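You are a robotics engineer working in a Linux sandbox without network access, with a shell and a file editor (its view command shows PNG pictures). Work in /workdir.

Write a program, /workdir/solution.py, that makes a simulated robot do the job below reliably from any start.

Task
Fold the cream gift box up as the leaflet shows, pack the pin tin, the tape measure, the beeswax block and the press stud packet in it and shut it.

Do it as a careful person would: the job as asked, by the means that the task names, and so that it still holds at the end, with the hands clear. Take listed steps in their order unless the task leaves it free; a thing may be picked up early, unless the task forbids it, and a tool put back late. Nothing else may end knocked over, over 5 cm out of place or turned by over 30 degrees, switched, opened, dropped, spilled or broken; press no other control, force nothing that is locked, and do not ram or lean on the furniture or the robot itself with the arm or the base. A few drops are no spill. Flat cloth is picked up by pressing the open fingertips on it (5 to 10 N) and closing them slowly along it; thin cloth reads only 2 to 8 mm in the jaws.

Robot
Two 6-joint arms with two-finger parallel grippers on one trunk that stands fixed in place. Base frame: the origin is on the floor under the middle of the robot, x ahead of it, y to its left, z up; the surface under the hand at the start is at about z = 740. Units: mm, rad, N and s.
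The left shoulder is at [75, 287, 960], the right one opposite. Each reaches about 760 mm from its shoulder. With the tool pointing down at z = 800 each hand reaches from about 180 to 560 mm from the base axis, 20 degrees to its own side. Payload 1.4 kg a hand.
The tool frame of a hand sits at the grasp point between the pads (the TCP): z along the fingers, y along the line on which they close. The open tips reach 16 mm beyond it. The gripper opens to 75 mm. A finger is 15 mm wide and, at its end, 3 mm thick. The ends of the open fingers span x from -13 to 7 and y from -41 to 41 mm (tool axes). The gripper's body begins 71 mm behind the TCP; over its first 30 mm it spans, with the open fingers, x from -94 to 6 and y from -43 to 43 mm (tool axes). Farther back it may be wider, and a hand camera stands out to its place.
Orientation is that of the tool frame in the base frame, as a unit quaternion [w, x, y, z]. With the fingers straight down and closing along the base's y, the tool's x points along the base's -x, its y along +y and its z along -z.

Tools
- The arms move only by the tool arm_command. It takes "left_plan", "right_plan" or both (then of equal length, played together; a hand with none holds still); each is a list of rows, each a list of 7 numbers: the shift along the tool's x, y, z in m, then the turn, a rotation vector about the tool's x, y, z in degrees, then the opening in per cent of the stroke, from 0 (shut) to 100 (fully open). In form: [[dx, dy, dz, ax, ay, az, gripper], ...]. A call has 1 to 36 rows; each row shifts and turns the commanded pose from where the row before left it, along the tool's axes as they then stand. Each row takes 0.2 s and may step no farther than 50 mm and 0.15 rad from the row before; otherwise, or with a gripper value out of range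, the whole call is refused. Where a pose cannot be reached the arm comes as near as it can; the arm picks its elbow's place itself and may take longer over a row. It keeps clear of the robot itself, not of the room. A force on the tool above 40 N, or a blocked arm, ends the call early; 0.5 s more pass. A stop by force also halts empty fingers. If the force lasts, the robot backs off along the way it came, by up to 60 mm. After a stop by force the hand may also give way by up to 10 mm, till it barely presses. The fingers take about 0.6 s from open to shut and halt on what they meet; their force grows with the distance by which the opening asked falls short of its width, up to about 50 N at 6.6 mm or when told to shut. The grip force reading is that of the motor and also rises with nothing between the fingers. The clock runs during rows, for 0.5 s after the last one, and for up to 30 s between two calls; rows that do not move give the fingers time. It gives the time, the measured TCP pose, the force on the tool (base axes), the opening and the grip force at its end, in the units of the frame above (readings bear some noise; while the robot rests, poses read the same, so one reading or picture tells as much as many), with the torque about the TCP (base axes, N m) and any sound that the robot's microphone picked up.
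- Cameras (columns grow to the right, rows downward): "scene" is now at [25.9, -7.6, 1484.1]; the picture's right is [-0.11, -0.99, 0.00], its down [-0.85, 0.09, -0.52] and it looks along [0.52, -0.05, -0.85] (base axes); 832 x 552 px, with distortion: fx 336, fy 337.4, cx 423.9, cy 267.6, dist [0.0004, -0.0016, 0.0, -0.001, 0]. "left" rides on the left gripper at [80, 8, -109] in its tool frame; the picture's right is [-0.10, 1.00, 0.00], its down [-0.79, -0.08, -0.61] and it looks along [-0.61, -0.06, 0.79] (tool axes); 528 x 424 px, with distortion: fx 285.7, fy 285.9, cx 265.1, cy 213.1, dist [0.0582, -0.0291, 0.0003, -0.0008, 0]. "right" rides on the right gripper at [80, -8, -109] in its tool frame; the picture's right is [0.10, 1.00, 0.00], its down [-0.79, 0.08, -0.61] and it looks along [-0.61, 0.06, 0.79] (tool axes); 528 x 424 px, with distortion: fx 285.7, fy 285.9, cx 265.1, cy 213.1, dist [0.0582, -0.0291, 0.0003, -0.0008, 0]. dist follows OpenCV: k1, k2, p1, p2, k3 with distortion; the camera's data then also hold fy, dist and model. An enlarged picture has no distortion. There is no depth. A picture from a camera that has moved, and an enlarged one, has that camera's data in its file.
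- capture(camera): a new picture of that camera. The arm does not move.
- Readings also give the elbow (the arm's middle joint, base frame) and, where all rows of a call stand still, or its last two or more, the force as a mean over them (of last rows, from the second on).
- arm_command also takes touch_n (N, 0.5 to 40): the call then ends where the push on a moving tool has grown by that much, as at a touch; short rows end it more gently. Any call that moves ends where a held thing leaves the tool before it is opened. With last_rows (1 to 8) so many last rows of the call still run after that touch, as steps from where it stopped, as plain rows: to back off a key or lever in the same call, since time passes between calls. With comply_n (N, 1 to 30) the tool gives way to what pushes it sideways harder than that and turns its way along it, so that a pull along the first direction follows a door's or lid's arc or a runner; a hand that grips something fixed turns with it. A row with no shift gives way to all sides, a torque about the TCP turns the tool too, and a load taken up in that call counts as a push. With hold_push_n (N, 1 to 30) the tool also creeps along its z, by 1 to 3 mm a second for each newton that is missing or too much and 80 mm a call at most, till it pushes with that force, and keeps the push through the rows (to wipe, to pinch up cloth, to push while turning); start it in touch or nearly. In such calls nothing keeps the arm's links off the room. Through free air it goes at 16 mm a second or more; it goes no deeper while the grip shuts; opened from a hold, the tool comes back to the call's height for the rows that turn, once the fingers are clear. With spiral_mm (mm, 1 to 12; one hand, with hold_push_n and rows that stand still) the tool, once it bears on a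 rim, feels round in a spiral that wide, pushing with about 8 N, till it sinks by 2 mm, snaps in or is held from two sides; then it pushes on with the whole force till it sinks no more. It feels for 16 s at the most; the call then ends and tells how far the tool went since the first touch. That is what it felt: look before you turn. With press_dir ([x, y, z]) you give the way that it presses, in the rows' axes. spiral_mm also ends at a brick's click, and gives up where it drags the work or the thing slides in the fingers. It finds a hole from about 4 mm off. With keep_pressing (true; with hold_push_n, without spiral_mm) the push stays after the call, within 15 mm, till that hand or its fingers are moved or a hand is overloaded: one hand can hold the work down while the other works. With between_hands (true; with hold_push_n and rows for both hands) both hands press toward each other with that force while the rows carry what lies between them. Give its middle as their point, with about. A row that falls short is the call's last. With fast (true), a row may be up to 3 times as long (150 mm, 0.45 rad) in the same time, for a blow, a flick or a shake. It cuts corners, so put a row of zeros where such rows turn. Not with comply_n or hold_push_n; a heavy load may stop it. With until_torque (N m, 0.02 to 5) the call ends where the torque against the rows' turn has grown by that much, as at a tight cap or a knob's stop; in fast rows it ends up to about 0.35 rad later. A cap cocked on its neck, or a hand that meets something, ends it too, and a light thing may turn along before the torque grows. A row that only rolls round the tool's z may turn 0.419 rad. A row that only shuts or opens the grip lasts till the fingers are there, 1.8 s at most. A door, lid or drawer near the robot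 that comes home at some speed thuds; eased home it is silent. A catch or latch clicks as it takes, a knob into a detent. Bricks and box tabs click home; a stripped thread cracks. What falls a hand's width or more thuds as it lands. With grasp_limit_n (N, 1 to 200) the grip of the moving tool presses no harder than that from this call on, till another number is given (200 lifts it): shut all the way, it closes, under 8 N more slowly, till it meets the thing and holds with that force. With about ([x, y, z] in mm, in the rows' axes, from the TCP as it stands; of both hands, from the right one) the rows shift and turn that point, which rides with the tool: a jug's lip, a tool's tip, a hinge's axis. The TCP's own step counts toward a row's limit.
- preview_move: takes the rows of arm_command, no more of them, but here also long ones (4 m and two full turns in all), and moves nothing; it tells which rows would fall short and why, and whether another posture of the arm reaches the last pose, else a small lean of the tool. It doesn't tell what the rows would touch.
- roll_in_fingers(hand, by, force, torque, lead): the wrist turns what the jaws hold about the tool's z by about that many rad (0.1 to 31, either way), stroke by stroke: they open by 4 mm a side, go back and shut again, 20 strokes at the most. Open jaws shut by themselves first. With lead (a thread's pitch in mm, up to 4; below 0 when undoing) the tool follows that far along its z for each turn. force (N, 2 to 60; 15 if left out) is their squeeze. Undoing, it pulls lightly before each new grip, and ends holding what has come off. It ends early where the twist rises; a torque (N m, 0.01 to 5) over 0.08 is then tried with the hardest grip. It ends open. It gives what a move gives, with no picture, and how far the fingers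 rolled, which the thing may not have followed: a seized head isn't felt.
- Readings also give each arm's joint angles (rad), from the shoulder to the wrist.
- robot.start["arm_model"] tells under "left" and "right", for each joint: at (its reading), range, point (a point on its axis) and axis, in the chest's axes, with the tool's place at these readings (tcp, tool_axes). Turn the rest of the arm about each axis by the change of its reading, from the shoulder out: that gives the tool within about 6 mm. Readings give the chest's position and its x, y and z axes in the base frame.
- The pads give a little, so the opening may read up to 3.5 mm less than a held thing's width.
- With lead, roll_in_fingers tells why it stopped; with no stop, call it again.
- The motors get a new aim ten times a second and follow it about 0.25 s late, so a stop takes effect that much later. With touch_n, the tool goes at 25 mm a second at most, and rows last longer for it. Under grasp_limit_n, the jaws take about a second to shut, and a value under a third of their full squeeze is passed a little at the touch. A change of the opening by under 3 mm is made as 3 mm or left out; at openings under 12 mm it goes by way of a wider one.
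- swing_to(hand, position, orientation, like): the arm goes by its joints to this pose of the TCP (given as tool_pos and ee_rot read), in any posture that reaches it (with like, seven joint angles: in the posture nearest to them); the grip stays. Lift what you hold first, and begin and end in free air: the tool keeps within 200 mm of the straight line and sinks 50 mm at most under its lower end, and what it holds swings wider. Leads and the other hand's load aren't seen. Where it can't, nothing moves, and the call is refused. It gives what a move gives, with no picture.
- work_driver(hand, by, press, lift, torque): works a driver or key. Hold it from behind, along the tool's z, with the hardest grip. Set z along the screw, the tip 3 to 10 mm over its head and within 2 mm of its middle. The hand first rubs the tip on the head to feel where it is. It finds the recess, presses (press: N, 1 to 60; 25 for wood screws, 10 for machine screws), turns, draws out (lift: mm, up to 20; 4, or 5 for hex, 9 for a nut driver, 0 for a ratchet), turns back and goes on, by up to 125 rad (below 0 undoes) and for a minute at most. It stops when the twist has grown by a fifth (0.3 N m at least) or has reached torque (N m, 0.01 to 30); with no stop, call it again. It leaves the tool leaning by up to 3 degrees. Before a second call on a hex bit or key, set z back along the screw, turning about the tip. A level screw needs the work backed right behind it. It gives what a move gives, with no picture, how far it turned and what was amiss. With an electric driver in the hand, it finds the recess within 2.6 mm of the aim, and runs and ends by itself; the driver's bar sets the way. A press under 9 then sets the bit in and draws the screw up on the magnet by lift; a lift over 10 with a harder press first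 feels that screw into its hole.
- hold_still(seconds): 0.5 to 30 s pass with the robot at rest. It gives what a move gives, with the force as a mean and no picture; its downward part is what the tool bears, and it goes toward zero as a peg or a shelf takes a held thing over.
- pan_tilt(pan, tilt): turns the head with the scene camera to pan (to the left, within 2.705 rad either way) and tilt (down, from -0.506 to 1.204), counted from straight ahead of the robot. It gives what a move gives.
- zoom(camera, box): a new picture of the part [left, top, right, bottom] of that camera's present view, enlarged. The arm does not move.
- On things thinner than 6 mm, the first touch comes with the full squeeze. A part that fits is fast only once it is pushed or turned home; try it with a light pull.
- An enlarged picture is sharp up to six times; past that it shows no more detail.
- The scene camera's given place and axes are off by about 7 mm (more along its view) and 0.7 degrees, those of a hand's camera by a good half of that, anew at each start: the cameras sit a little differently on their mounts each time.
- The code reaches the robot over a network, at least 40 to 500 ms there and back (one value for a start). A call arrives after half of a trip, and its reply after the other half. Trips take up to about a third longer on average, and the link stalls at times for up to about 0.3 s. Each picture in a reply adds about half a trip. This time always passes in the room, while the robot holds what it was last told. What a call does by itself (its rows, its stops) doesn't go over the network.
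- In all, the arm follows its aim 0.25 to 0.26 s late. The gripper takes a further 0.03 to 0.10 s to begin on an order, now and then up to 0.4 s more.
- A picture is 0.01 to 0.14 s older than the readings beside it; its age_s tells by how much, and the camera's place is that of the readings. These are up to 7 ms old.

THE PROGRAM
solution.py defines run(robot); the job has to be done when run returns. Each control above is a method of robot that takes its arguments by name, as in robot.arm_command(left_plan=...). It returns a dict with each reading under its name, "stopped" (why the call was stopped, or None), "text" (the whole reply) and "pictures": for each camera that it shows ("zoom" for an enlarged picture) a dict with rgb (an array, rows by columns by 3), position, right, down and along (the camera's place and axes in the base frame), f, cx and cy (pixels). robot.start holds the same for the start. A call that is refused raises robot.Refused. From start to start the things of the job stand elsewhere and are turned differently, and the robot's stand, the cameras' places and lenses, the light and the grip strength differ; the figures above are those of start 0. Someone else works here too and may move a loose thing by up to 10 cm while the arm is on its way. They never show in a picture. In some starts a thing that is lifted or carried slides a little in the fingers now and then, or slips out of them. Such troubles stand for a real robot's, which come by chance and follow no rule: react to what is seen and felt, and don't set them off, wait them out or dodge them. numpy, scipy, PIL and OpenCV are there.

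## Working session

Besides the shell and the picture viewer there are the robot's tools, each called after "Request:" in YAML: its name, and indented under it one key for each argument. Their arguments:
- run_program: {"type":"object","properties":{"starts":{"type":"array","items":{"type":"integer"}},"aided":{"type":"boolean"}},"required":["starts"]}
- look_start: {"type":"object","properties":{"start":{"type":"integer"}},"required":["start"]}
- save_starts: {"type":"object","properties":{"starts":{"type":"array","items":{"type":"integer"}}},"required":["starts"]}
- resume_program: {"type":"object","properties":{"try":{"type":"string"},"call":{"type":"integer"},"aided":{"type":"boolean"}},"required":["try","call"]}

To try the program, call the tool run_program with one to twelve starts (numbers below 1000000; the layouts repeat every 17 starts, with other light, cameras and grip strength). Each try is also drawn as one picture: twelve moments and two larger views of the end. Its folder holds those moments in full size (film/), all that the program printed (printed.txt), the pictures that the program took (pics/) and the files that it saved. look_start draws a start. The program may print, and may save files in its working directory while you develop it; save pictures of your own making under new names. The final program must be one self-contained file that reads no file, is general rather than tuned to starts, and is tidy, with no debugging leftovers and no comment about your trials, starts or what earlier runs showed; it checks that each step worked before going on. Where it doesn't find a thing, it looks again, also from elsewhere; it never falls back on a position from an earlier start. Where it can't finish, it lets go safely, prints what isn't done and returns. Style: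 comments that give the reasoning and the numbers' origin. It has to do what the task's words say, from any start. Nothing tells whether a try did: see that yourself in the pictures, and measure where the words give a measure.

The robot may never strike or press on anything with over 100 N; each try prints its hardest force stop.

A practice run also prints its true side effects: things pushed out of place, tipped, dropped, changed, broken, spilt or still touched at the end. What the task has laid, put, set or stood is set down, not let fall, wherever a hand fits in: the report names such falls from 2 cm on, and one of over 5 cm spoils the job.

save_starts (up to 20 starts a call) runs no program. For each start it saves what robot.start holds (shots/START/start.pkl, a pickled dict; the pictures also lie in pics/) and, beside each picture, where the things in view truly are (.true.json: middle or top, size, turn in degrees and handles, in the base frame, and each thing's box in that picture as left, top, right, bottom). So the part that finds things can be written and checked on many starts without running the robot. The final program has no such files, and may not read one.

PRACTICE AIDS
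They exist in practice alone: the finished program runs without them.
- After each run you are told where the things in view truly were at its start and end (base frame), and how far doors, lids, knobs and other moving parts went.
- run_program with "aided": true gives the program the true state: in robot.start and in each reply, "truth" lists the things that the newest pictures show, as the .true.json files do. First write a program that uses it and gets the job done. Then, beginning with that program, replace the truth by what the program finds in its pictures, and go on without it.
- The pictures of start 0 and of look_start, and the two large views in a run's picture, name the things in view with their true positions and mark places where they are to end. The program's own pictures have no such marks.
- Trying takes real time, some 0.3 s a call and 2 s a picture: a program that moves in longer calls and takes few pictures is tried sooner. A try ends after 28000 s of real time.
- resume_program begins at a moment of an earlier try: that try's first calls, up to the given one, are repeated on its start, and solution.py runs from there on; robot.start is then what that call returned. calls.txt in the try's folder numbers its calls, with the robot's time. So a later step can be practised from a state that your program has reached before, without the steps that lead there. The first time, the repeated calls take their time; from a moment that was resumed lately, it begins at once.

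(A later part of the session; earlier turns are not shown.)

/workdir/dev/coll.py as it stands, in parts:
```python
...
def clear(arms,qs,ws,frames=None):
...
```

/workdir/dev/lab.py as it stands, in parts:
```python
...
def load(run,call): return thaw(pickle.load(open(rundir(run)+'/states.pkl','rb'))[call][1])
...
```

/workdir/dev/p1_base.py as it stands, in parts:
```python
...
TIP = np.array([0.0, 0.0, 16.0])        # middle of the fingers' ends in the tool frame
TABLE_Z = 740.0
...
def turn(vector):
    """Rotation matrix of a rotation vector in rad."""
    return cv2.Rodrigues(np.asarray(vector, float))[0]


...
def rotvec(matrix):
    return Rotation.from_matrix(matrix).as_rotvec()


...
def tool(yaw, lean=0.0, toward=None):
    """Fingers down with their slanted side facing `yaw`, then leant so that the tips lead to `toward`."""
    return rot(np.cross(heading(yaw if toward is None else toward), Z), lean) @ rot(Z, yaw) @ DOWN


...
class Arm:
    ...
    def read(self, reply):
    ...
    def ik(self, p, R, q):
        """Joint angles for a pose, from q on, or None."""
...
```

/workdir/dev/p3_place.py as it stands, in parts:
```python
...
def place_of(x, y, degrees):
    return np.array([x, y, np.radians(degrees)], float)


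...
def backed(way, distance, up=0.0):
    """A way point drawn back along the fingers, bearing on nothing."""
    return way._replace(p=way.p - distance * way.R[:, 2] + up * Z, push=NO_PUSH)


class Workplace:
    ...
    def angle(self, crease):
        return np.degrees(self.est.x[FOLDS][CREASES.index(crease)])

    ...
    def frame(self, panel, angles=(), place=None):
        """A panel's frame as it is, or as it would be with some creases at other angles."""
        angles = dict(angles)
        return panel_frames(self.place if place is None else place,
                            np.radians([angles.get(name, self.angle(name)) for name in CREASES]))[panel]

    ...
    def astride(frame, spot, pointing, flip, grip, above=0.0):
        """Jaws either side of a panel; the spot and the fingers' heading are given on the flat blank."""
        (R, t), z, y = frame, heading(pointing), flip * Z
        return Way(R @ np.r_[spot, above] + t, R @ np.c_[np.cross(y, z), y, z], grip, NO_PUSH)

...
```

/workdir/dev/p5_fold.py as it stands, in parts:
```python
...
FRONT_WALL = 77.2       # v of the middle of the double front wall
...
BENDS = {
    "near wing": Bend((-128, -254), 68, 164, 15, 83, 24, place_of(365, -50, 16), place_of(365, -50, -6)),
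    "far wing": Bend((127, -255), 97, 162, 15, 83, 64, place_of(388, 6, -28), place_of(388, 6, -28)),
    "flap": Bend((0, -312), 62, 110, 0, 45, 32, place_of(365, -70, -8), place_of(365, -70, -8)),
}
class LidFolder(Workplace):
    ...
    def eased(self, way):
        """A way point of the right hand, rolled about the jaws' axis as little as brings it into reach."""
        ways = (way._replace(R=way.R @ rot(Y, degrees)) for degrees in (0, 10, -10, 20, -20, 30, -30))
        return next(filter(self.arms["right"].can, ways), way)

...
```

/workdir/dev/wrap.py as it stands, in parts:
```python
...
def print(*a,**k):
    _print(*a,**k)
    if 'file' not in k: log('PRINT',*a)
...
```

```bash
cd /workdir; cat dev/coll.py; for s in 1700 1709 1714 1716 1711 1715 1703; do echo == $s; cat runs/077_start$s/printed.txt | cut -c1-400; done; ls runs/077_start1700; cat dev/wrap.py
```

```text
# offline clearance model (exec'ed after p1,p2)
def hand_cloud(w):
    F=[]
    for z in np.arange(15,-62,-7.):
        t=np.interp(z,[-55,-10,16],[27,7,2]); x0=np.interp(z,[-60,-30,16],[-94,-48,-6])
        for x in np.linspace(x0,7,2+int((7-x0)/9)):
            for s in (1,-1): F+=[(x,s*w/2,z,0),(x,s*(w/2+t),z,0)]
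    B=[(x,y,z,6) for x in np.linspace(-88,0,6) for y in np.linspace(-41,41,6) for z in (-77,-86)]
    B+=[(-44,0,z,29) for z in (-110,-125,-140)]
    C=[(x,0,-119,7) for x in np.arange(-10,80,12)]+[(86,0,-116,17)]
    return [np.array(a,float) for a in (F,B,C)]
def cloud(arm,q,w):
    p,R,J,pts=arm.fk(q); ax=J[3:].T; o={}
    for n,a in zip(('finger','body','cam'),hand_cloud(w)): o[n]=np.c_[p+(a[:,:3]-TIP)@R.T,a[:,3]]
    c5=pts[4]+ax[4]*39.4
    m=[np.r_[c5-ax[4]*d,30] for d in (0,20,40,58)]
    m+=[np.r_[c5-ax[4]*55*(1-k)+(pts[3]-c5)*k,30] for k in (.3,.6)]
    m+=[np.r_[pts[3]+ax[3]*d,33] for d in (-15,15)]
    o['wrist']=np.array(m)
    o['arm']=np.array([np.r_[pts[3]+(pts[2]-pts[3])*k,36] for k in np.linspace(.1,1,8)])
    return o
def dist(a,b):
    d=np.linalg.norm(a[:,None,:3]-b[None,:,:3],axis=2)-a[:,None,3]-b[None,:,3]; return d.min()
def panel_dist(a,frames):
    out={}
    for n,(R,t) in frames.items():
        l=(a[:,:3]-t)@R; P=np.array(PANELS[n][3],float); Q=np.roll(P,-1,0); e=Q-P
        k=np.clip(((l[:,None,:2]-P)*e).sum(2)/((e*e).sum(1)+1e-9),0,1); d=np.linalg.norm(l[:,None,:2]-P-k[...,None]*e,axis=2).min(1)
        cr=((P[:,1]>l[:,None,1])!=(Q[:,1]>l[:,None,1]))&(l[:,None,0]<P[:,0]+(l[:,None,1]-P[:,1])*e[:,0]/np.where(e[:,1]==0,1,e[:,1]))
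        d[cr.sum(1)%2==1]=0
        out[n]=(np.hypot(d,l[:,2])-a[:,3]-.8).min()
    return out
def clear(arms,qs,ws,frames=None):
    C={h:cloud(arms[h],qs[h],ws[h]) for h in qs}; o={}
    if len(C)==2:
        d,n=min((dist(a,b),i+'-'+j) for i,a in C['left'].items() for j,b in C['right'].items()); o['hands']=(d,n)
    for h,c in C.items():
        o[h[0]+'tab']=min(((a[:,2]-a[:,3]).min()-740,n) for n,a in c.items() if n!='finger')
        o[h[0]+'slab']=min(((np.linalg.norm(np.maximum(0,np.c_[a[:,0]-150,a[:,2]-845,np.abs(a[:,1])-450]),axis=1)-a[:,3]).min(),n) for n,a in c.items())
        o[h[0]+'leaf']=min((((560-a[:,0])*.866+(a[:,2]-740)*.5-a[:,3]+1000*(a[:,1]>60)+1000*(a[:,2]>1040)).min(),n) for n,a in c.items())
        pts=arms[h].fk(qs[h])[3]; own=np.array([np.r_[pts[1]+(pts[2]-pts[1])*k,34] for k in np.linspace(0,1,12)]+[np.r_[pts[0][:2],z,42] for z in (860,885,910,935)])
        o[h[0]+'own']=min((dist(c[n],own),n) for n in ('finger','body','cam'))
        if frames: o[h[0]+'box']=min((d,n+'-'+k) for n,a in c.items() if n!='finger' for k,d in panel_dist(a,frames).items())
    return o
== 1700
Trying to fold in the lid's flap: right hand out of reach, approached as far as the arm can: row 3 (row 3: the arm would meet the robot's body; short by 9.0 mm and 0.0 rad)
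Trying to fold in the lid's flap: right hand out of reach, approached as far as the arm can: row 2 (row 2: the arm would meet the robot's body; short by 4.0 mm and 0.0 rad)
Trying to fold in the lid's flap: right hand out of reach, approached as far as the arm can: row 3 (row 3: the arm would meet the robot's body; short by 10.0 mm and 0.0 rad)
Not done: fold in the lid's flap; let go of the tray; pack the four things; shut the lid
== 1709
Trying to fold in the lid's flap: right hand out of reach, approached as far as the arm can: row 3 (row 3: the arm would meet the robot's body; short by 10.0 mm and 0.0 rad)
Trying to fold in the lid's flap: right hand out of reach, approached as far as the arm can: row 2 (row 2: the arm would meet the robot's body; short by 4.0 mm and 0.0 rad)
Trying to fold in the lid's flap: right hand out of reach, approached as far as the arm can: row 3 (row 3: the arm would meet the robot's body; short by 11.0 mm and 0.0 rad)
Not done: fold in the lid's flap; let go of the tray; pack the four things; shut the lid
== 1714
Trying to fold in the lid's flap: right hand out of reach, approached as far as the arm can: row 3 (row 3: the arm would meet the robot's body; short by 6.0 mm and 0.0 rad)
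Trying to fold in the lid's flap: right hand out of reach, approached as far as the arm can: row 2 (row 2: the arm would meet the robot's body; short by 4.0 mm and 0.0 rad)
Trying to fold in the lid's flap: right hand out of reach, approached as far as the arm can: row 3 (row 3: the arm would meet the robot's body; short by 5.0 mm and 0.0 rad)
Not done: fold in the lid's flap; let go of the tray; pack the four things; shut the lid
== 1716
Trying to fold in the lid's flap: right hand out of reach, approached as far as the arm can: row 3 (row 3: the arm would meet the robot's body; short by 10.0 mm and 0.0 rad)
Trying to fold in the lid's flap: right hand out of reach, approached as far as the arm can: row 3 (row 3: the arm would meet the robot's body; short by 9.0 mm and 0.0 rad)
Trying to fold in the lid's flap: right hand out of reach, approached as far as the arm can: row 3 (row 3: the arm would meet the robot's body; short by 4.0 mm and 0.0 rad)
Not done: fold in the lid's flap; let go of the tray; pack the four things; shut the lid
== 1711
Trying to fold in the lid's flap: right hand out of reach, approached as far as the arm can: row 4 (row 4: the arm would meet the robot's body; short by 8.0 mm and 0.0 rad)
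The box is folded, packed and shut.
== 1715
Trying to fold in the lid's flap: right hand out of reach, approached as far as the arm can: row 3 (row 3: the arm would meet the robot's body; short by 9.0 mm and 0.0 rad)
Trying to fold in the lid's flap: right hand out of reach, approached as far as the arm can: row 3 (row 3: the arm would meet the robot's body; short by 9.0 mm and 0.0 rad)
The box is folded, packed and shut.
== 1703
Trying to fold in the lid's flap: the right arm would pass a joint's end at [ 284. -406.  817.]
Trying to fold in the lid's flap: the right arm would pass a joint's end at [ 284. -405.  817.]
Trying to fold in the lid's flap: the right arm would pass a joint's end at [ 285. -406.  817.]
Not done: fold in the lid's flap; let go of the tray; pack the four things; shut the lid
calls.txt
film
film.png
pics
printed.txt
solution.py


# ================================================================ dev wrapper
import base64, pickle, sys, time, traceback
np.set_printoptions(precision=1, suppress=True, linewidth=250)
TN={'back wall':'back','front wall':'front','right side':'near','left side':'far','wall top':'rim','inner wall':'inner','right back ear':'near back ear','right front ear':'near front ear','left back ear':'far back ear','left front ear':'far front ear','right lid wing':'near wing','left lid wing':'far wing','lid':'lid','lid flap':'flap'}
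SHORT={k:(''.join(w[0] for w in k.split()) if ' ' in k else k) for k in CREASES}
LOGF=open('log.txt','w'); STATES={}; LOOKS=[]; G={}
def log(*a): print(*a,file=LOGF,flush=True)
_print=print
def print(*a,**k):
    _print(*a,**k)
    if 'file' not in k: log('PRINT',*a)
class Spy:
    def __init__(s,r,n): s.r,s.n,s.t,s.ang,s.place,s.things,s.pending=r,n,0,{},None,{},None; s.take(r.start)
    def take(s,r):
        s.t=r.get('t') or s.t; ch={}
        for t in r.get('truth',[]):
            if t['name']=='cream gift box': s.place=np.array([*t['centre'][:2],t['yaw']%360-180,t['tilt']])
            elif 'now' in t:
                k=TN[t['name'][15:]]
                if abs(t['now']-s.ang.get(k,0))>0.7: ch[k]=s.ang[k]=t['now']
            elif t['name'] in ITEMS: s.things[t['name']]=t
        return ch
    def flush(s):
        if s.pending is None: return
        (k,kw,r,who,ch),s.pending=s.pending,None; job=G.get('job'); o=''
        for h in SIDES:
            if h+'_plan' in kw:
                a=job.arms[h]; A=job.axes; o+=f"{h[0].upper()}{job.where(h).round().astype(int)} e{(a.pose()[0]-a.way.p)@A} f{a.way.push@A if a.way.push.any() else ''} w{a.width:.1f} "
        txt=[l[:150] for l in r.get('text','').split('\n') if l.strip() and not l.startswith(('t:','left_','right_','chest','head','truth','picture','left joints','right joints','stops so far'))] if k in('arm_command','hold_still') else []
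        log(s.n,f'{s.t:.0f}',who,k if k!='arm_command' else '',o,*[f'{SHORT[c]}={v:.0f}' for c,v in ch.items()],*txt)
    def __getattr__(s,k):
        f=getattr(s.r,k)
        if k in('Refused','start'): return f
        def g(**kw):
            s.flush(); fr=sys._getframe(1)
            while fr.f_code.co_name in('move','go','settle','wait','picture','zoom','shut','let_go','<listcomp>','<dictcomp>'): fr=fr.f_back
            r=f(**kw); s.n+=1; s.pending=(k,kw,r,fr.f_code.co_name,s.take(r)); return r
        return g
def enc(o):
    if isinstance(o,(Way,Sighting)): return ('@'+type(o).__name__,tuple(o))
    if isinstance(o,View): return ('@View',dict({k:v for k,v in o.__dict__.items() if k in('camera','f','centre','dist','p','R')},rgb=np.zeros((*o.rgb.shape[:2],0))))
    if isinstance(o,Arm): return ('@Arm',enc(o.__dict__))
    if isinstance(o,dict): return {k:enc(v) for k,v in o.items()}
    return o
def dec(o):
    if isinstance(o,dict): return {k:dec(v) for k,v in o.items()}
    if isinstance(o,tuple) and o and isinstance(o[0],str) and o[0].startswith('@'):
        c=globals()[o[0][1:]]
        if c in(Way,Sighting): return c(*o[1])
        n=c.__new__(c); n.__dict__.update(dec(o[1])); return n
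    return o
def snap(job): return pickle.dumps((enc({k:v for k,v in job.__dict__.items() if k not in('robot','rig','est')}),job.est.x,job.est.P,job.rig.clicks,G.get('step',0),job.robot.n,job.robot.ang))
def restore(job,robot,blob):
    d,x,P,clicks,G['first'],n,ang=pickle.loads(blob); job.__dict__.update(dec(d)); job.robot=robot; robot.n=n; robot.ang=dict(ang,**robot.ang)
    job.rig=Rig.__new__(Rig); job.rig.robot,job.rig.arms,job.rig.clicks=robot,job.arms,clicks; job.est=Estimate(job.rig); job.est.x,job.est.P=x,P; job.est.seen=x[FOLDS].copy(); job.__dict__.setdefault('later_goal',job.goal)
_Job=Job
class Job(_Job):
    def __init__(s,robot):
        G['job']=s
        if BLOB: restore(s,robot,base64.b64decode(BLOB))
        else: _Job.__init__(s,robot)
    def steps(s):
        def wrap(i,name,f):
            def g():
                G['step']=i; s.robot.flush(); log(f'== STEP {i} {name} (call {s.robot.n}, cpu {time.process_time():.0f})'); STATES[s.robot.n]=(name,snap(s))
                try: f()
                except Exception: s.robot.flush(); log(traceback.format_exc(limit=-4)); raise
            return name,g
        out=[wrap(i,*x) for i,x in enumerate(_Job.steps(s))][G.get('first',0):LAST]
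        if CODE: out[0]=wrap(G.get('first',0),'custom',lambda:exec(CODE,globals(),{'job':s}))
        return out
    def look(s):
        sp=s.robot; spread=np.sqrt(np.diag(s.est.P))[FOLDS]; before=s.est.x[FOLDS].copy()
        try: _Job.look(s)
        finally:
            sp.flush(); o=f'   LOOK {s.place*[1,1,57.3]}'
            if sp.place is not None: o+=f' d{s.place*[1,1,57.3]-sp.place[:3]}'+(f' tilt{sp.place[3]}' if sp.place[3] else '')
            log(o,*[f'{SHORT[k]}:{np.degrees(b):.0f}>{s.angle(k):.0f}/{sp.ang.get(k,0):.0f}' for k,d,b in zip(CREASES,spread,before) if d>.04 or abs(s.angle(k)-sp.ang.get(k,s.angle(k)))>5])
    def see_items(s):
        try: return _Job.see_items(s)
        finally:
            s.robot.flush(); T=s.robot.things
            log('   ITEMS',*[f"{k.split()[0]}{v.xy}{v.yaw:.0f} s{v.score:.2f}"+(f" d{v.xy-T[k]['centre'][:2]}" if k in T else '') for k,v in s.items.items()])
def marked(name):
    f=getattr(_Job,name)
    def g(s,*a,**k):
        s.robot.flush(); log(f'-- {name}',*[x for x in a if isinstance(x,(str,int))],f'(call {s.robot.n})'); STATES.setdefault(s.robot.n,(name,snap(s))); return f(s,*a,**k)
    setattr(Job,name,g)
for _n in 'lift_wall push_wall fold_ear roll_inner_wall lock_tabs bend swing_lid tuck_flap press_lid pick put stand_back'.split(): marked(_n)
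def spied(name):
    f=getattr(Estimate,name)
    def g(s,view,*a,**k):
        job=G['job']; sp=job.robot; rec=dict(fn=name,n=sp.n,state=snap(job),place=sp.place,things=dict(sp.things),camera=view.camera,args=[tuple(x) if isinstance(x,tuple) else x for x in a],kw=k)
        r=f(s,view,*a,**k); who=sys._getframe(1).f_code.co_name
        if who!='see_box': LOOKS.append(rec)
        if who in('calibrate','pick','find_blank'):
            sp.flush(); log('   ',name,r if name!='find_item' or r is None else f"{r.xy} {r.yaw} s{r.score:.2f}",*([(s.x[OFFSET[view.camera]]*1000).round(),s.x[PLACE]*[1,1,57.3]] if name=='see_outline' else []))
        return r
    setattr(Estimate,name,g)
for _n in('see_box','see_outline','find_item'): spied(_n)
_note=Rig.note
JLOG=[]; ROWS={h:[] for h in SIDES}
_row=Arm.row
def row(s,a,b,grip):
    if sys._getframe(1).f_code.co_name!='<genexpr>': ROWS[s.side].append(b.copy())
    return _row(s,a,b,grip)
Arm.row=row
def note(s,r):
    _note(s,r); sp=s.robot
    for h,a in s.arms.items():
        JLOG.append(dict(n=sp.n,who=sp.pending and sp.pending[3],side=h,rows=np.array(ROWS[h]),command=a.command.copy(),aim=a.aim.copy(),drag=a.drag.copy(),q=a.q.copy(),lead=a.lead.copy(),push=a.way.push,width=a.width,force=a.force,stopped=r.get('stopped'),z=a.pose()[0][2]-TABLE_Z,settle=sys._getframe(2).f_code.co_name=='settle')); ROWS[h]=[]
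    sp.flush(); return r
Rig.note=note
_run=run
def run(robot):
    sp=Spy(robot,0)
    try: _run(sp)
    finally:
        sp.flush(); pickle.dump(STATES,open('states.pkl','wb')); pickle.dump(LOOKS,open('looks.pkl','wb')); pickle.dump(JLOG,open('joints.pkl','wb')); _print(f'calls {sp.n} t {sp.t:.0f} cpu {time.process_time():.0f}')
```

```bash
cd /workdir; cat dev/mk.py; tail -42 runs/077_start1700/calls.txt | cut -c1-150; grep -n "preview" -r dev/*.py | head
```

```text
#!/usr/bin/env python3
"""mk.py | mk.py final | mk.py RUN (list states) | mk.py RUN CALL [code] ; env LAST=step to stop before"""
import sys,pickle,glob,base64,ast,os
os.chdir('/workdir'); a=sys.argv[1:]
src='\n\n'.join(open(f).read().strip('\n')+'\n' for f in sorted(glob.glob('dev/p[1-6]_*.py')))
if a[:1]!=['final']:
    blob=None
    if a:
        d=(glob.glob(f'runs/{a[0]}')+glob.glob(f'runs/{a[0]}_*'))[0]; S=pickle.load(open(d+'/states.pkl','rb'))
        if len(a)==1: print(d,*[f'{k}:{v[0][:22]}' for k,v in S.items()],sep=' | '); sys.exit()
        blob=base64.b64encode(S[int(a[1])][1]).decode(); print(d,a[1],S[int(a[1])][0])
    src+=f"\nBLOB={blob!r}\nCODE={(a[2] if len(a)>2 else None)!r}\nLAST={os.environ.get('LAST')}\n"+open('dev/wrap.py').read()
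ast.parse(src); open('solution.py','w').write(src); print('built',len(src.split('\n')),'lines')
522 1092.2 s arm_command
523 1095.9 s arm_command
524 1097.6 s arm_command
525 1100.9 s arm_command
526 1104.5 s arm_command
527 1104.7 s zoom
528 1108.0 s arm_command
529 1109.1 s arm_command
530 1110.1 s arm_command
531 1113.8 s arm_command
532 1114.0 s zoom
533 1116.5 s arm_command
534 1117.5 s arm_command
535 1118.6 s arm_command
536 1119.6 s arm_command
537 1119.8 s zoom
538 1123.7 s arm_command
539 1124.8 s arm_command
540 1125.6 s arm_command
541 1127.3 s arm_command
542 1128.2 s arm_command
543 1129.8 s arm_command
544 1131.5 s arm_command
545 1135.2 s arm_command
546 1136.8 s arm_command
547 1140.3 s arm_command
548 1144.0 s arm_command
549 1144.1 s zoom
550 1147.4 s arm_command
551 1148.5 s arm_command
552 1151.7 s arm_command
553 1151.9 s zoom
554 1155.8 s arm_command
555 1157.0 s arm_command
556 1157.9 s arm_command
557 1159.5 s arm_command
558 1160.4 s arm_command
559 1162.1 s arm_command
560 1163.9 s arm_command
561 1167.6 s arm_command
562 1169.3 s arm_command
563 1172.8 s arm_command
```

```bash
cd /workdir; sed -n 1,140p dev/p2_model.py
```

```text
# ---------------------------------------------------------------- the box

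def mirrored(half):
    return half + [(-u, v) for u, v in half[::-1]]


def blank_panels():
    """name: (parent, a point on the crease, the way the panel extends from it, outline), measured on the flat blank.

    u runs across the box, away from the robot; v runs from the lid to the front wall.
    """
    panels = {
        "base": ("table", (0, 80.0), (0, -1), mirrored([(96, 79.6), (96, -79.6)])),
        "front": ("base", (0, 79.6), (0, 1), mirrored([(96, 134.6), (96, 79.6)])),
        "rim": ("front", (0, 134.6), (0, 1), mirrored([(93, 139.4), (93, 134.6)])),
        "inner": ("rim", (0, 139.4), (0, 1), mirrored([(35.5, 192.5), (37, 194.3), (68.5, 194.3), (70, 192.5),
                                                       (90.5, 192.5), (93, 139.4)])),
        "back": ("base", (0, -79.6), (0, -1), mirrored([(96, -79.6), (96, -134.6)])),
        "lid": ("back", (0, -134.6), (0, -1), mirrored([(92.4, -134.6), (92.4, -286)])),
        "flap": ("lid", (0, -286), (0, -1), mirrored([(88, -286), (76, -333.5)])),
    }
    ear = [(97.5, 77.3), (97.5, 136.3), (139.5, 136.3), (149.5, 116.5), (149.5, 77.3)]
    wing = [(92.4, -138.5), (102, -140.5), (111, -146), (121, -157), (130, -171), (140, -191), (140, -263),
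            (92.4, -281)]
    for name, s in (("far", 1), ("near", -1)):
        panels[name] = ("base", (96 * s, 0), (s, 0), [(u * s, v) for u, v in
                                                     ((96, 77.3), (151, 77.3), (151, -77.3), (96, -77.3))])
        for end, t in (("front", 1), ("back", -1)):
            panels[f"{name} {end} ear"] = (name, (0, 77.3 * t), (0, t), [(u * s, v * t) for u, v in ear])
        panels[name + " wing"] = ("lid", (92.4 * s, 0), (s, 0), [(u * s, v) for u, v in wing])
    return panels


PANELS = blank_panels()
CREASES = list(PANELS)      # the base's "crease" is its front edge on the table, about which the tray is tipped
CARD = 1.6      # thickness, mm
SLOTS = np.array([[(s * u, v, 0) for u, v in ((32, 71), (73, 71), (73, 79), (32, 79))] for s in (1, -1)])   # widened


def edge_samples(step=4.0):
    """Points along all panels' edges on the flat blank: place, direction, outward normal, panel's index."""
    out = []
    for index, (_, _, _, outline) in enumerate(PANELS.values()):
        corners = np.c_[np.array(outline, float), np.zeros(len(outline))]
        sense = np.sign(np.cross(corners, np.roll(corners, -1, 0))[:, 2].sum())
        for a, b in zip(corners, np.roll(corners, -1, 0)):
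            length, along = np.linalg.norm(b - a), unit(b - a)
            out += [(a + along * s, along, np.cross(along, Z) * sense, index)
                    for s in np.arange(3.0, length - 2.9, step)]
    return [np.array(column) for column in zip(*out)]


def within(outline, u, v):
    inside = np.zeros(len(u), bool)
    for (u0, v0), (u1, v1) in zip(outline, outline[1:] + outline[:1]):
        if v0 != v1:
            inside ^= ((v0 > v) != (v1 > v)) & (u < u0 + (v - v0) * (u1 - u0) / (v1 - v0))
    return inside


EDGE_POINT, EDGE_ALONG, EDGE_OUT, EDGE_PANEL = edge_samples()
# Cut edges, as against creases: no other panel adjoins them.
EDGE_CUT = ~np.any([within(panel[3], *(EDGE_POINT + 0.5 * EDGE_OUT)[:, :2].T) for panel in PANELS.values()], 0)
CORNERS = [np.c_[panel[3], np.zeros(len(panel[3]))] for panel in PANELS.values()]


def panel_frames(place, angles):
    """Rotation and shift that carry each panel from the flat blank into the room."""
    frames = {"table": (turn(Z * place[2]), np.array([place[0], place[1], TABLE_Z + CARD / 2]))}
    for name, angle in zip(CREASES, angles):
        parent, point, way, _ = PANELS[name]
        (R, t), point = frames[parent], np.array([*point, 0.0])
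        step = turn(np.array([way[1], -way[0], 0.0]) * angle)
        frames[name] = (R @ step, t + R @ (point - step @ point))
    del frames["table"]
    return frames


def corners(frames):
    return [points @ R.T + t for points, (R, t) in zip(CORNERS, frames.values())]


def hidden(frames, eye, points, beyond=False):
    """Which sight lines meet a panel before their point (with `beyond`: anywhere)."""
    met = np.zeros(len(points), bool)
    for name, (R, t) in frames.items():
        a, d = (eye - t) @ R, (points - eye) @ R
        share = -a[2] / np.where(np.abs(d[:, 2]) < 1e-6, 1e-6, d[:, 2])
        met |= (within(PANELS[name][3], *(a[:2] + share[:, None] * d[:, :2]).T) & (share > 0)
                & (beyond | (share < 1 - 1.5 / np.linalg.norm(d, axis=1))))
    return met


# ---------------------------------------------------------------- the things to pack

# Length and width in mm; the tint (see View); the share of it from which a pixel counts, which is higher where
# shaded card or the floor has a paler form of it; and how far the hue may stray, as light off the card warms it.
Item = namedtuple("Item", "size round tint share stray")
ITEMS = {
    "press stud packet": Item((60, 40), False, (-0.11, 0.17), 0.45, 0.45),
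    "pin tin": Item((48, 48), True, (1.17, -0.27), 0.62, 0.3),
    "beeswax block": Item((55, 34), False, (0.49, -1.07), 0.76, 0.35),
    "tape measure": Item((50, 50), True, (-0.43, -0.59), 0.45, 0.7),
}
ITEM_HEIGHT = 18.5
Sighting = namedtuple("Sighting", "xy yaw score")      # yaw: the heading of the long side


def outside(item, yaw, dx, dy):
    """How far points at these offsets from a thing's middle lie outside its footprint (below 0: inside)."""
    if item.round:
        return np.hypot(dx, dy) - item.size[0] / 2
    c, s = cs(yaw)
    return np.maximum(np.abs(c * dx + s * dy) - item.size[0] / 2, np.abs(c * dy - s * dx) - item.size[1] / 2)


# ---------------------------------------------------------------- pictures

def table_colour(rgb):
    """The log colour of the blue table, which is the bluest large thing in a picture."""
    log = np.log(cv2.GaussianBlur(rgb.astype(np.float32), (0, 0), 2) + 6).reshape(-1, 3)
    log = log[log[:, 2] > np.percentile(log[:, 2], 25)]     # dark pixels have no telling colour
    blueness = log[:, 2] - log[:, 0]
    return np.median(log[blueness > np.percentile(blueness, 95) - 0.15], 0)


class View:
    """A picture with its lens, and the place and axes (columns: right, down, along) given for its camera."""

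    def __init__(self, picture, camera, table):
        self.camera, self.rgb = camera, picture["rgb"]
        # Tint: log(red / green) and log(blue / green), less the table's in that camera, which takes out the
        # light and the colour cast. Grey is then at about (0.23, -0.14) and the card at (0.29, -0.30).
        self.log = np.log(cv2.GaussianBlur(self.rgb.astype(np.float32), (0, 0), 0.7) + 6)
        red, green, blue = np.moveaxis(self.log - table, -1, 0)
        red, blue = red - green, blue - green
        self.tint, self.warm = np.dstack([red, blue]), red - blue
        self.table = (self.warm < 0.22) & (blue > -0.2)
        # The floor's tiles differ from the card, lit or shaded, only in this mix: 0.22 against 0.11.
```

```bash
cd /workdir; cat > /tmp/f1.py <<'EOF'
exec(open('/workdir/dev/lab.py').read())
j=load('076_start8',493); aR,aL=j.arms['right'],j.arms['left']
print({k:round(j.angle(k)) for k in ('back','lid','flap')}, j.place, aR.offset*1000)
for a in (aR,aL): a.offset=a.offset*0
plan=BENDS['flap']
for back in (17,20,24,27,32,38):
    def way(d,grip=10,pl=place_of(362,-70,-7)):
        return j.astride(j.frame('flap',{'flap':d,'lid':-1,'back':np.interp(d,[90,110],[back,32])},pl),plan.spot,plan.pointing,1,grip)
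    print('back',back)
    a=j.eased(backed(way(-9,44),50)); print('  eased roll',np.degrees(rotvec(way(-9).R.T@a.R)))
    q=aR.aim.copy()
    for name,w in [('app',a),('first',way(-9,44))]+[(str(d),way(d)) for d in (10,30,60,90,110)]:
        q=aR.ik(w.p,w.R,q)
        cam=w.p+w.R@(np.array([86.0,0,-116])-TIP)
        print('   ',name,w.p,'cam',cam,np.degrees(q),{k:(round(v),n) for k,(v,n) in clear(j.arms,{'right':q},{'right':w.grip}).items() if v<60})
EOF
python3 /tmp/f1.py
```

```text
{'back': 31, 'lid': -1, 'flap': 0} [366.6  -9.7  -0.5] [ 20.8  -6.9  14.8  -4.9  19.  -14. ]
back 17
  eased roll [0. 0. 0.]
    app [ 296.4 -411.9  807.2] cam [ 150.3 -470.1  816.5] [-59.5  67.9  92.6  94.7  25.  -79.9] {'rtab': (3, 'wrist'), 'rslab': (3, 'cam')}
    first [ 325.  -371.3  801.8] cam [ 178.9 -429.5  811.1] [-51.2  65.1  99.3  84.1  17.1 -72.7] {'rtab': (0, 'wrist'), 'rslab': (12, 'cam')}
    10 [ 325.3 -368.9  810. ] cam [ 180.1 -420.   843.4] [-48.5  39.3 119.6  45.3  25.1 -39.4] {'rslab': (13, 'cam')}
    30 [ 326.  -363.6  817.3] cam [ 182.6 -399.3  872.1] [-41.9  18.4 133.8  24.7  39.5 -22. ] {'rslab': (25, 'cam')}
    60 [ 327.4 -351.9  823.9] cam [ 188.3 -353.4  897.8] [-22.7  -3.3 145.3  13.2  70.6  -7.9] {'rslab': (48, 'cam')}
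    90 [ 329.  -338.5  823.6] cam [ 194.7 -300.9  896.8] [  4.2  -4.2 146.9  11.3 109.2   2.7] {'rslab': (51, 'cam')}
    110 [ 333.3 -304.   864.3] cam [ 203.6 -228.5  912.2] [ 30.1  16.1 127.3  40.6 146.1  25.7] {}
back 20
  eased roll [0. 0. 0.]
    app [ 296.8 -408.1  821.1] cam [ 150.8 -465.7  834.3] [-58.9  61.4  97.5  89.9  25.1 -75.4] {'rtab': (28, 'wrist'), 'rslab': (-1, 'cam')}
    first [ 325.4 -367.8  813.4] cam [ 179.4 -425.5  826.7] [-50.6  58.2 104.6  76.6  17.5 -65.3] {'rtab': (25, 'wrist'), 'rslab': (12, 'cam')}
    10 [ 325.8 -365.   821.5] cam [ 180.8 -414.3  858.5] [-47.3  33.5 122.9  41.9  26.8 -35. ] {'rslab': (17, 'cam')}
    30 [ 326.5 -359.3  828.5] cam [ 183.5 -392.1  886. ] [-39.9  13.3 135.3  24.6  42.1 -19.3] {'rslab': (36, 'cam')}
    60 [ 328.  -347.3  834.4] cam [ 189.3 -344.9  909.2] [-19.3  -6.5 144.8  15.7  74.6  -6. ] {'rslab': (58, 'cam')}
    90 [ 329.6 -334.   833.5] cam [ 195.7 -292.6  905.5] [  7.5  -4.5 144.9  14.9 113.3   4.5] {'rslab': (59, 'cam')}
    110 [ 333.3 -304.   864.3] cam [ 203.6 -228.5  912.2] [ 30.1  16.1 127.3  40.6 146.1  25.7] {}
back 24
  eased roll [0. 0. 0.]
    app [ 297.6 -401.9  839.3] cam [ 151.7 -458.4  857.7] [-58.   52.7 103.4  83.9  25.3 -69.1] {'rslab': (-2, 'cam')}
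    first [ 326.1 -362.2  828.6] cam [ 180.2 -418.8  847.1] [-49.4  49.1 111.   67.2  18.4 -55.5] {'rtab': (60, 'wrist'), 'rslab': (13, 'cam')}
    10 [ 326.5 -358.8  836.5] cam [ 181.9 -405.4  878. ] [-45.4  25.8 126.7  38.3  29.3 -29.3] {'rslab': (29, 'cam')}
    30 [ 327.3 -352.7  843.1] cam [ 184.8 -381.4  903.9] [-36.9   6.8 136.8  25.   46.  -15.7] {'rslab': (51, 'cam')}
    60 [ 328.8 -340.3  848.1] cam [ 190.8 -332.7  923.8] [-14.5  -9.9 143.6  19.1  80.3  -3.4] {}
    90 [ 330.4 -327.1  846.3] cam [ 197.2 -280.8  916.4] [ 11.8  -4.2 142.   19.9 118.6   7.3] {}
    110 [ 333.3 -304.   864.3] cam [ 203.6 -228.5  912.2] [ 30.1  16.1 127.3  40.6 146.1  25.7] {}
back 27
  eased roll [0. 0. 0.]
    app [ 298.3 -396.4  852.7] cam [ 152.5 -451.9  874.9] [-57.   46.2 107.4  79.6  25.6 -64.2] {'rslab': (13, 'cam')}
    first [ 326.7 -357.4  839.8] cam [ 181.  -412.9  862. ] [-48.4  42.4 115.4  60.8  19.3 -48.4] {'rslab': (18, 'cam')}
    10 [ 327.2 -353.6  847.4] cam [ 182.8 -397.9  892.2] [-43.7  20.2 129.1  36.3  31.4 -25.3] {'rslab': (40, 'cam')}
    30 [ 328.  -347.1  853.7] cam [ 185.9 -372.6  916.9] [-34.3   2.2 137.5  25.7  49.2 -13. ] {}
    60 [ 329.5 -334.5  858.1] cam [ 192.  -323.   934.1] [-10.6 -11.8 142.4  21.7  84.8  -1.3] {}
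    90 [ 331.1 -321.4  855.5] cam [ 198.3 -271.4  924. ] [ 15.1  -3.3 139.5  23.8 122.4   9.6] {}
    110 [ 333.3 -304.   864.3] cam [ 203.6 -228.5  912.2] [ 30.1  16.1 127.3  40.6 146.1  25.7] {}
back 32
  eased roll [0. 0. 0.]
    app [ 299.6 -385.8  874.2] cam [ 154.1 -439.1  902.8] [-55.1  35.3 113.4  73.1  26.3 -55.6] {'rslab': (41, 'cam')}
    first [ 327.9 -348.   857.7] cam [ 182.4 -401.3  886.2] [-46.2  31.6 121.8  51.5  21.4 -37.3] {'rslab': (35, 'cam')}
    10 [ 328.4 -343.6  865. ] cam [ 184.5 -383.8  915. ] [-40.3  11.3 132.1  34.   35.4 -19. ] {}
    30 [ 329.3 -336.6  870.7] cam [ 187.9 -356.5  937.3] [-29.2  -4.6 137.8  27.4  55.   -8.6] {}
    60 [ 330.9 -323.7  873.9] cam [ 194.1 -305.5  950.1] [ -3.8 -13.7 139.7  26.1  92.4   2.3] {}
    90 [ 332.4 -310.8  870.2] cam [ 200.3 -255.1  935.5] [ 20.2  -1.  134.9  30.6 128.3  13.9] {}
    110 [ 333.3 -304.   864.3] cam [ 203.6 -228.5  912.2] [ 30.1  16.1 127.3  40.6 146.1  25.7] {}
back 38
  eased roll [0. 0. 0.]
    app [ 301.4 -370.6  898.7] cam [ 156.4 -420.6  934.5] [-52.   22.3 119.3  66.2  27.9 -44.8] {}
    first [ 329.5 -334.8  878. ] cam [ 184.4 -384.8  913.8] [-42.8  19.3 127.8  43.2  24.9 -25.3] {'rslab': (60, 'cam')}
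    10 [ 330.1 -329.6  884.8] cam [ 186.9 -364.4  940.5] [-35.2   1.5 134.3  32.9  41.2 -11.8] {}
    30 [ 331.  -322.1  889.7] cam [ 190.5 -334.8  959.8] [-22.  -11.2 136.9  30.1  63.   -3.3] {}
    60 [ 332.7 -308.9  891.6] cam [ 196.9 -282.9  967.2] [  4.6 -13.8 135.7  31.6 101.5   7.2] {}
    90 [ 334.2 -296.5  886.6] cam [ 202.9 -234.2  947.4] [ 26.    3.2 128.6  39.7 134.5  20. ] {}
    110 [ 333.3 -304.   864.3] cam [ 203.6 -228.5  912.2] [ 30.1  16.1 127.3  40.6 146.1  25.7] {}
```

```bash
cd /workdir; cat > /tmp/f2.py <<'EOF'
exec(open('/workdir/dev/lab.py').read()); import itertools
j=load('076_start8',493); aR,aL=j.arms['right'],j.arms['left']
for a in (aR,aL): a.offset=a.offset*0
print(np.degrees(aR.limits).T)
def test(X,y,psi,pointing,su,pback,backs=(14,22,30,40),peak=114,verbose=False):
    pl=place_of(X,y,psi); cl={}
    ql=aL.ik(np.r_[pl[:2],TABLE_Z]+turn(Z*pl[2])@[0,FRONT_WALL,18],turn(Z*pl[2])@tool(0,0,-90),aL.aim)
    if ql is None: return None
    cl['ll']=np.degrees(np.minimum(ql-aL.limits[:,0],aL.limits[:,1]-ql)).min()
    for back in backs:
        def way(d,grip=10):
            return j.astride(j.frame('flap',{'flap':d,'lid':-1,'back':np.interp(d,[-9,60],[back,pback])},pl),(su,-312),pointing,1,grip)
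        q=aR.aim.copy()
        for name,w in [('app',backed(way(-9,44),45)),('first',way(-9,44))]+[(d,way(d)) for d in ((10,30,60,90,peak) if back==backs[0] else (10,30))]+([('out',backed(way(58,24),45))] if back==backs[0] else []):
            q=aR.ik(w.p,w.R,q)
            if q is None or q[2]<0.6: return None
            m=np.degrees(np.minimum(q-aR.limits[:,0],aR.limits[:,1]-q))
            cl['j']=min(cl.get('j',99),m.min()); cl['sing']=min(cl.get('sing',99),np.degrees(q[4]),180-np.degrees(q[4]))
            if m.min()<0: return None
            c=clear(j.arms,{'left':ql,'right':q} if name in(60,peak,'out') else {'right':q},{'left':6,'right':w.grip})
            for k,(v,n) in c.items(): cl[k]=min(cl.get(k,999),v)
            if verbose: print(back,name,np.degrees(q),{k:(round(v),n) for k,(v,n) in c.items() if v<50})
    return cl
def score(cl): return min(cl['j']*3,cl['ll']*3,cl['sing']*2,cl['rslab']-10,cl['rown'],cl['rtab']+10,cl['hands']-10,cl['rleaf'],cl['lleaf'])
if __name__=='__main__':
    import time; t=time.time(); out=[]
    for a in itertools.product((365,390,410),(-110,-70,-30,10),(-15,0,15),(50,65,80,95),(0,),(35,)):
        cl=test(*a)
        if cl: out.append((score(cl),a,{k:round(v) for k,v in cl.items() if v<45}))
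    out.sort(key=lambda x:-x[0])
    for o in out[:25]: print(round(o[0]),*o[1:])
    print(time.time()-t,len(out))
EOF
python3 /tmp/f2.py
```

```text
[[-148.  -88.    2.  -88.    2. -118.]
 [ 173.  118.  175.   88.  178.  118.]]
5 (390, 10, 0, 50, 0, 35) {'ll': 42, 'j': 2, 'sing': 4, 'rtab': -1, 'rslab': 43}
3 (410, 10, 0, 50, 0, 35) {'ll': 39, 'j': 1, 'sing': 3, 'rtab': 8}
-5 (410, -30, 0, 50, 0, 35) {'ll': 35, 'j': 2, 'sing': 4, 'rtab': -15}
-7 (365, 10, 0, 50, 0, 35) {'j': 3, 'sing': 5, 'rtab': -17, 'rslab': 18}
-10 (390, -30, 0, 50, 0, 35) {'ll': 38, 'j': 1, 'sing': 3, 'rtab': -20, 'rslab': 43}
-12 (365, -30, 0, 50, 0, 35) {'ll': 42, 'j': 2, 'sing': 4, 'rtab': -22, 'rslab': 18}
-26 (410, -30, -15, 65, 0, 35) {'ll': 29, 'j': 5, 'sing': 7, 'rtab': -21, 'rslab': -16}
-26 (410, 10, -15, 65, 0, 35) {'ll': 34, 'j': 0, 'sing': 4, 'rtab': -19, 'rslab': -16, 'rown': 40, 'hands': 43}
-27 (365, -110, -15, 50, 0, 35) {'ll': 25, 'j': 0, 'sing': 13, 'rtab': -25, 'rslab': -17, 'rown': -4}
-27 (365, -70, -15, 50, 0, 35) {'ll': 32, 'j': 7, 'sing': 9, 'rtab': -23, 'rslab': -17, 'rown': 5}
-27 (365, -30, -15, 50, 0, 35) {'ll': 37, 'j': 3, 'sing': 5, 'rtab': -23, 'rslab': -17, 'rown': -12}
-27 (365, -30, -15, 65, 0, 35) {'ll': 37, 'j': 6, 'sing': 14, 'rtab': -23, 'rslab': -17, 'rown': 9, 'hands': 43}
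-27 (365, 10, -15, 65, 0, 35) {'ll': 42, 'j': 1, 'sing': 8, 'rtab': -21, 'rslab': -17, 'rown': -2, 'hands': 40}
-27 (390, -110, -15, 50, 0, 35) {'ll': 17, 'j': 1, 'sing': 8, 'rtab': -23, 'rslab': -17, 'rown': 21}
-27 (390, -70, -15, 50, 0, 35) {'ll': 27, 'j': 3, 'sing': 5, 'rtab': -23, 'rslab': -17, 'rown': 24}
-27 (390, -30, -15, 65, 0, 35) {'ll': 33, 'j': 6, 'sing': 10, 'rtab': -21, 'rslab': -17, 'rown': 30}
-27 (390, 10, -15, 65, 0, 35) {'ll': 38, 'j': 1, 'sing': 4, 'rtab': -20, 'rslab': -17, 'rown': 21, 'hands': 41}
-27 (410, -70, -15, 50, 0, 35) {'ll': 21, 'j': 1, 'sing': 3, 'rtab': -21, 'rslab': -17, 'rown': 40}
2.062337875366211 18
```

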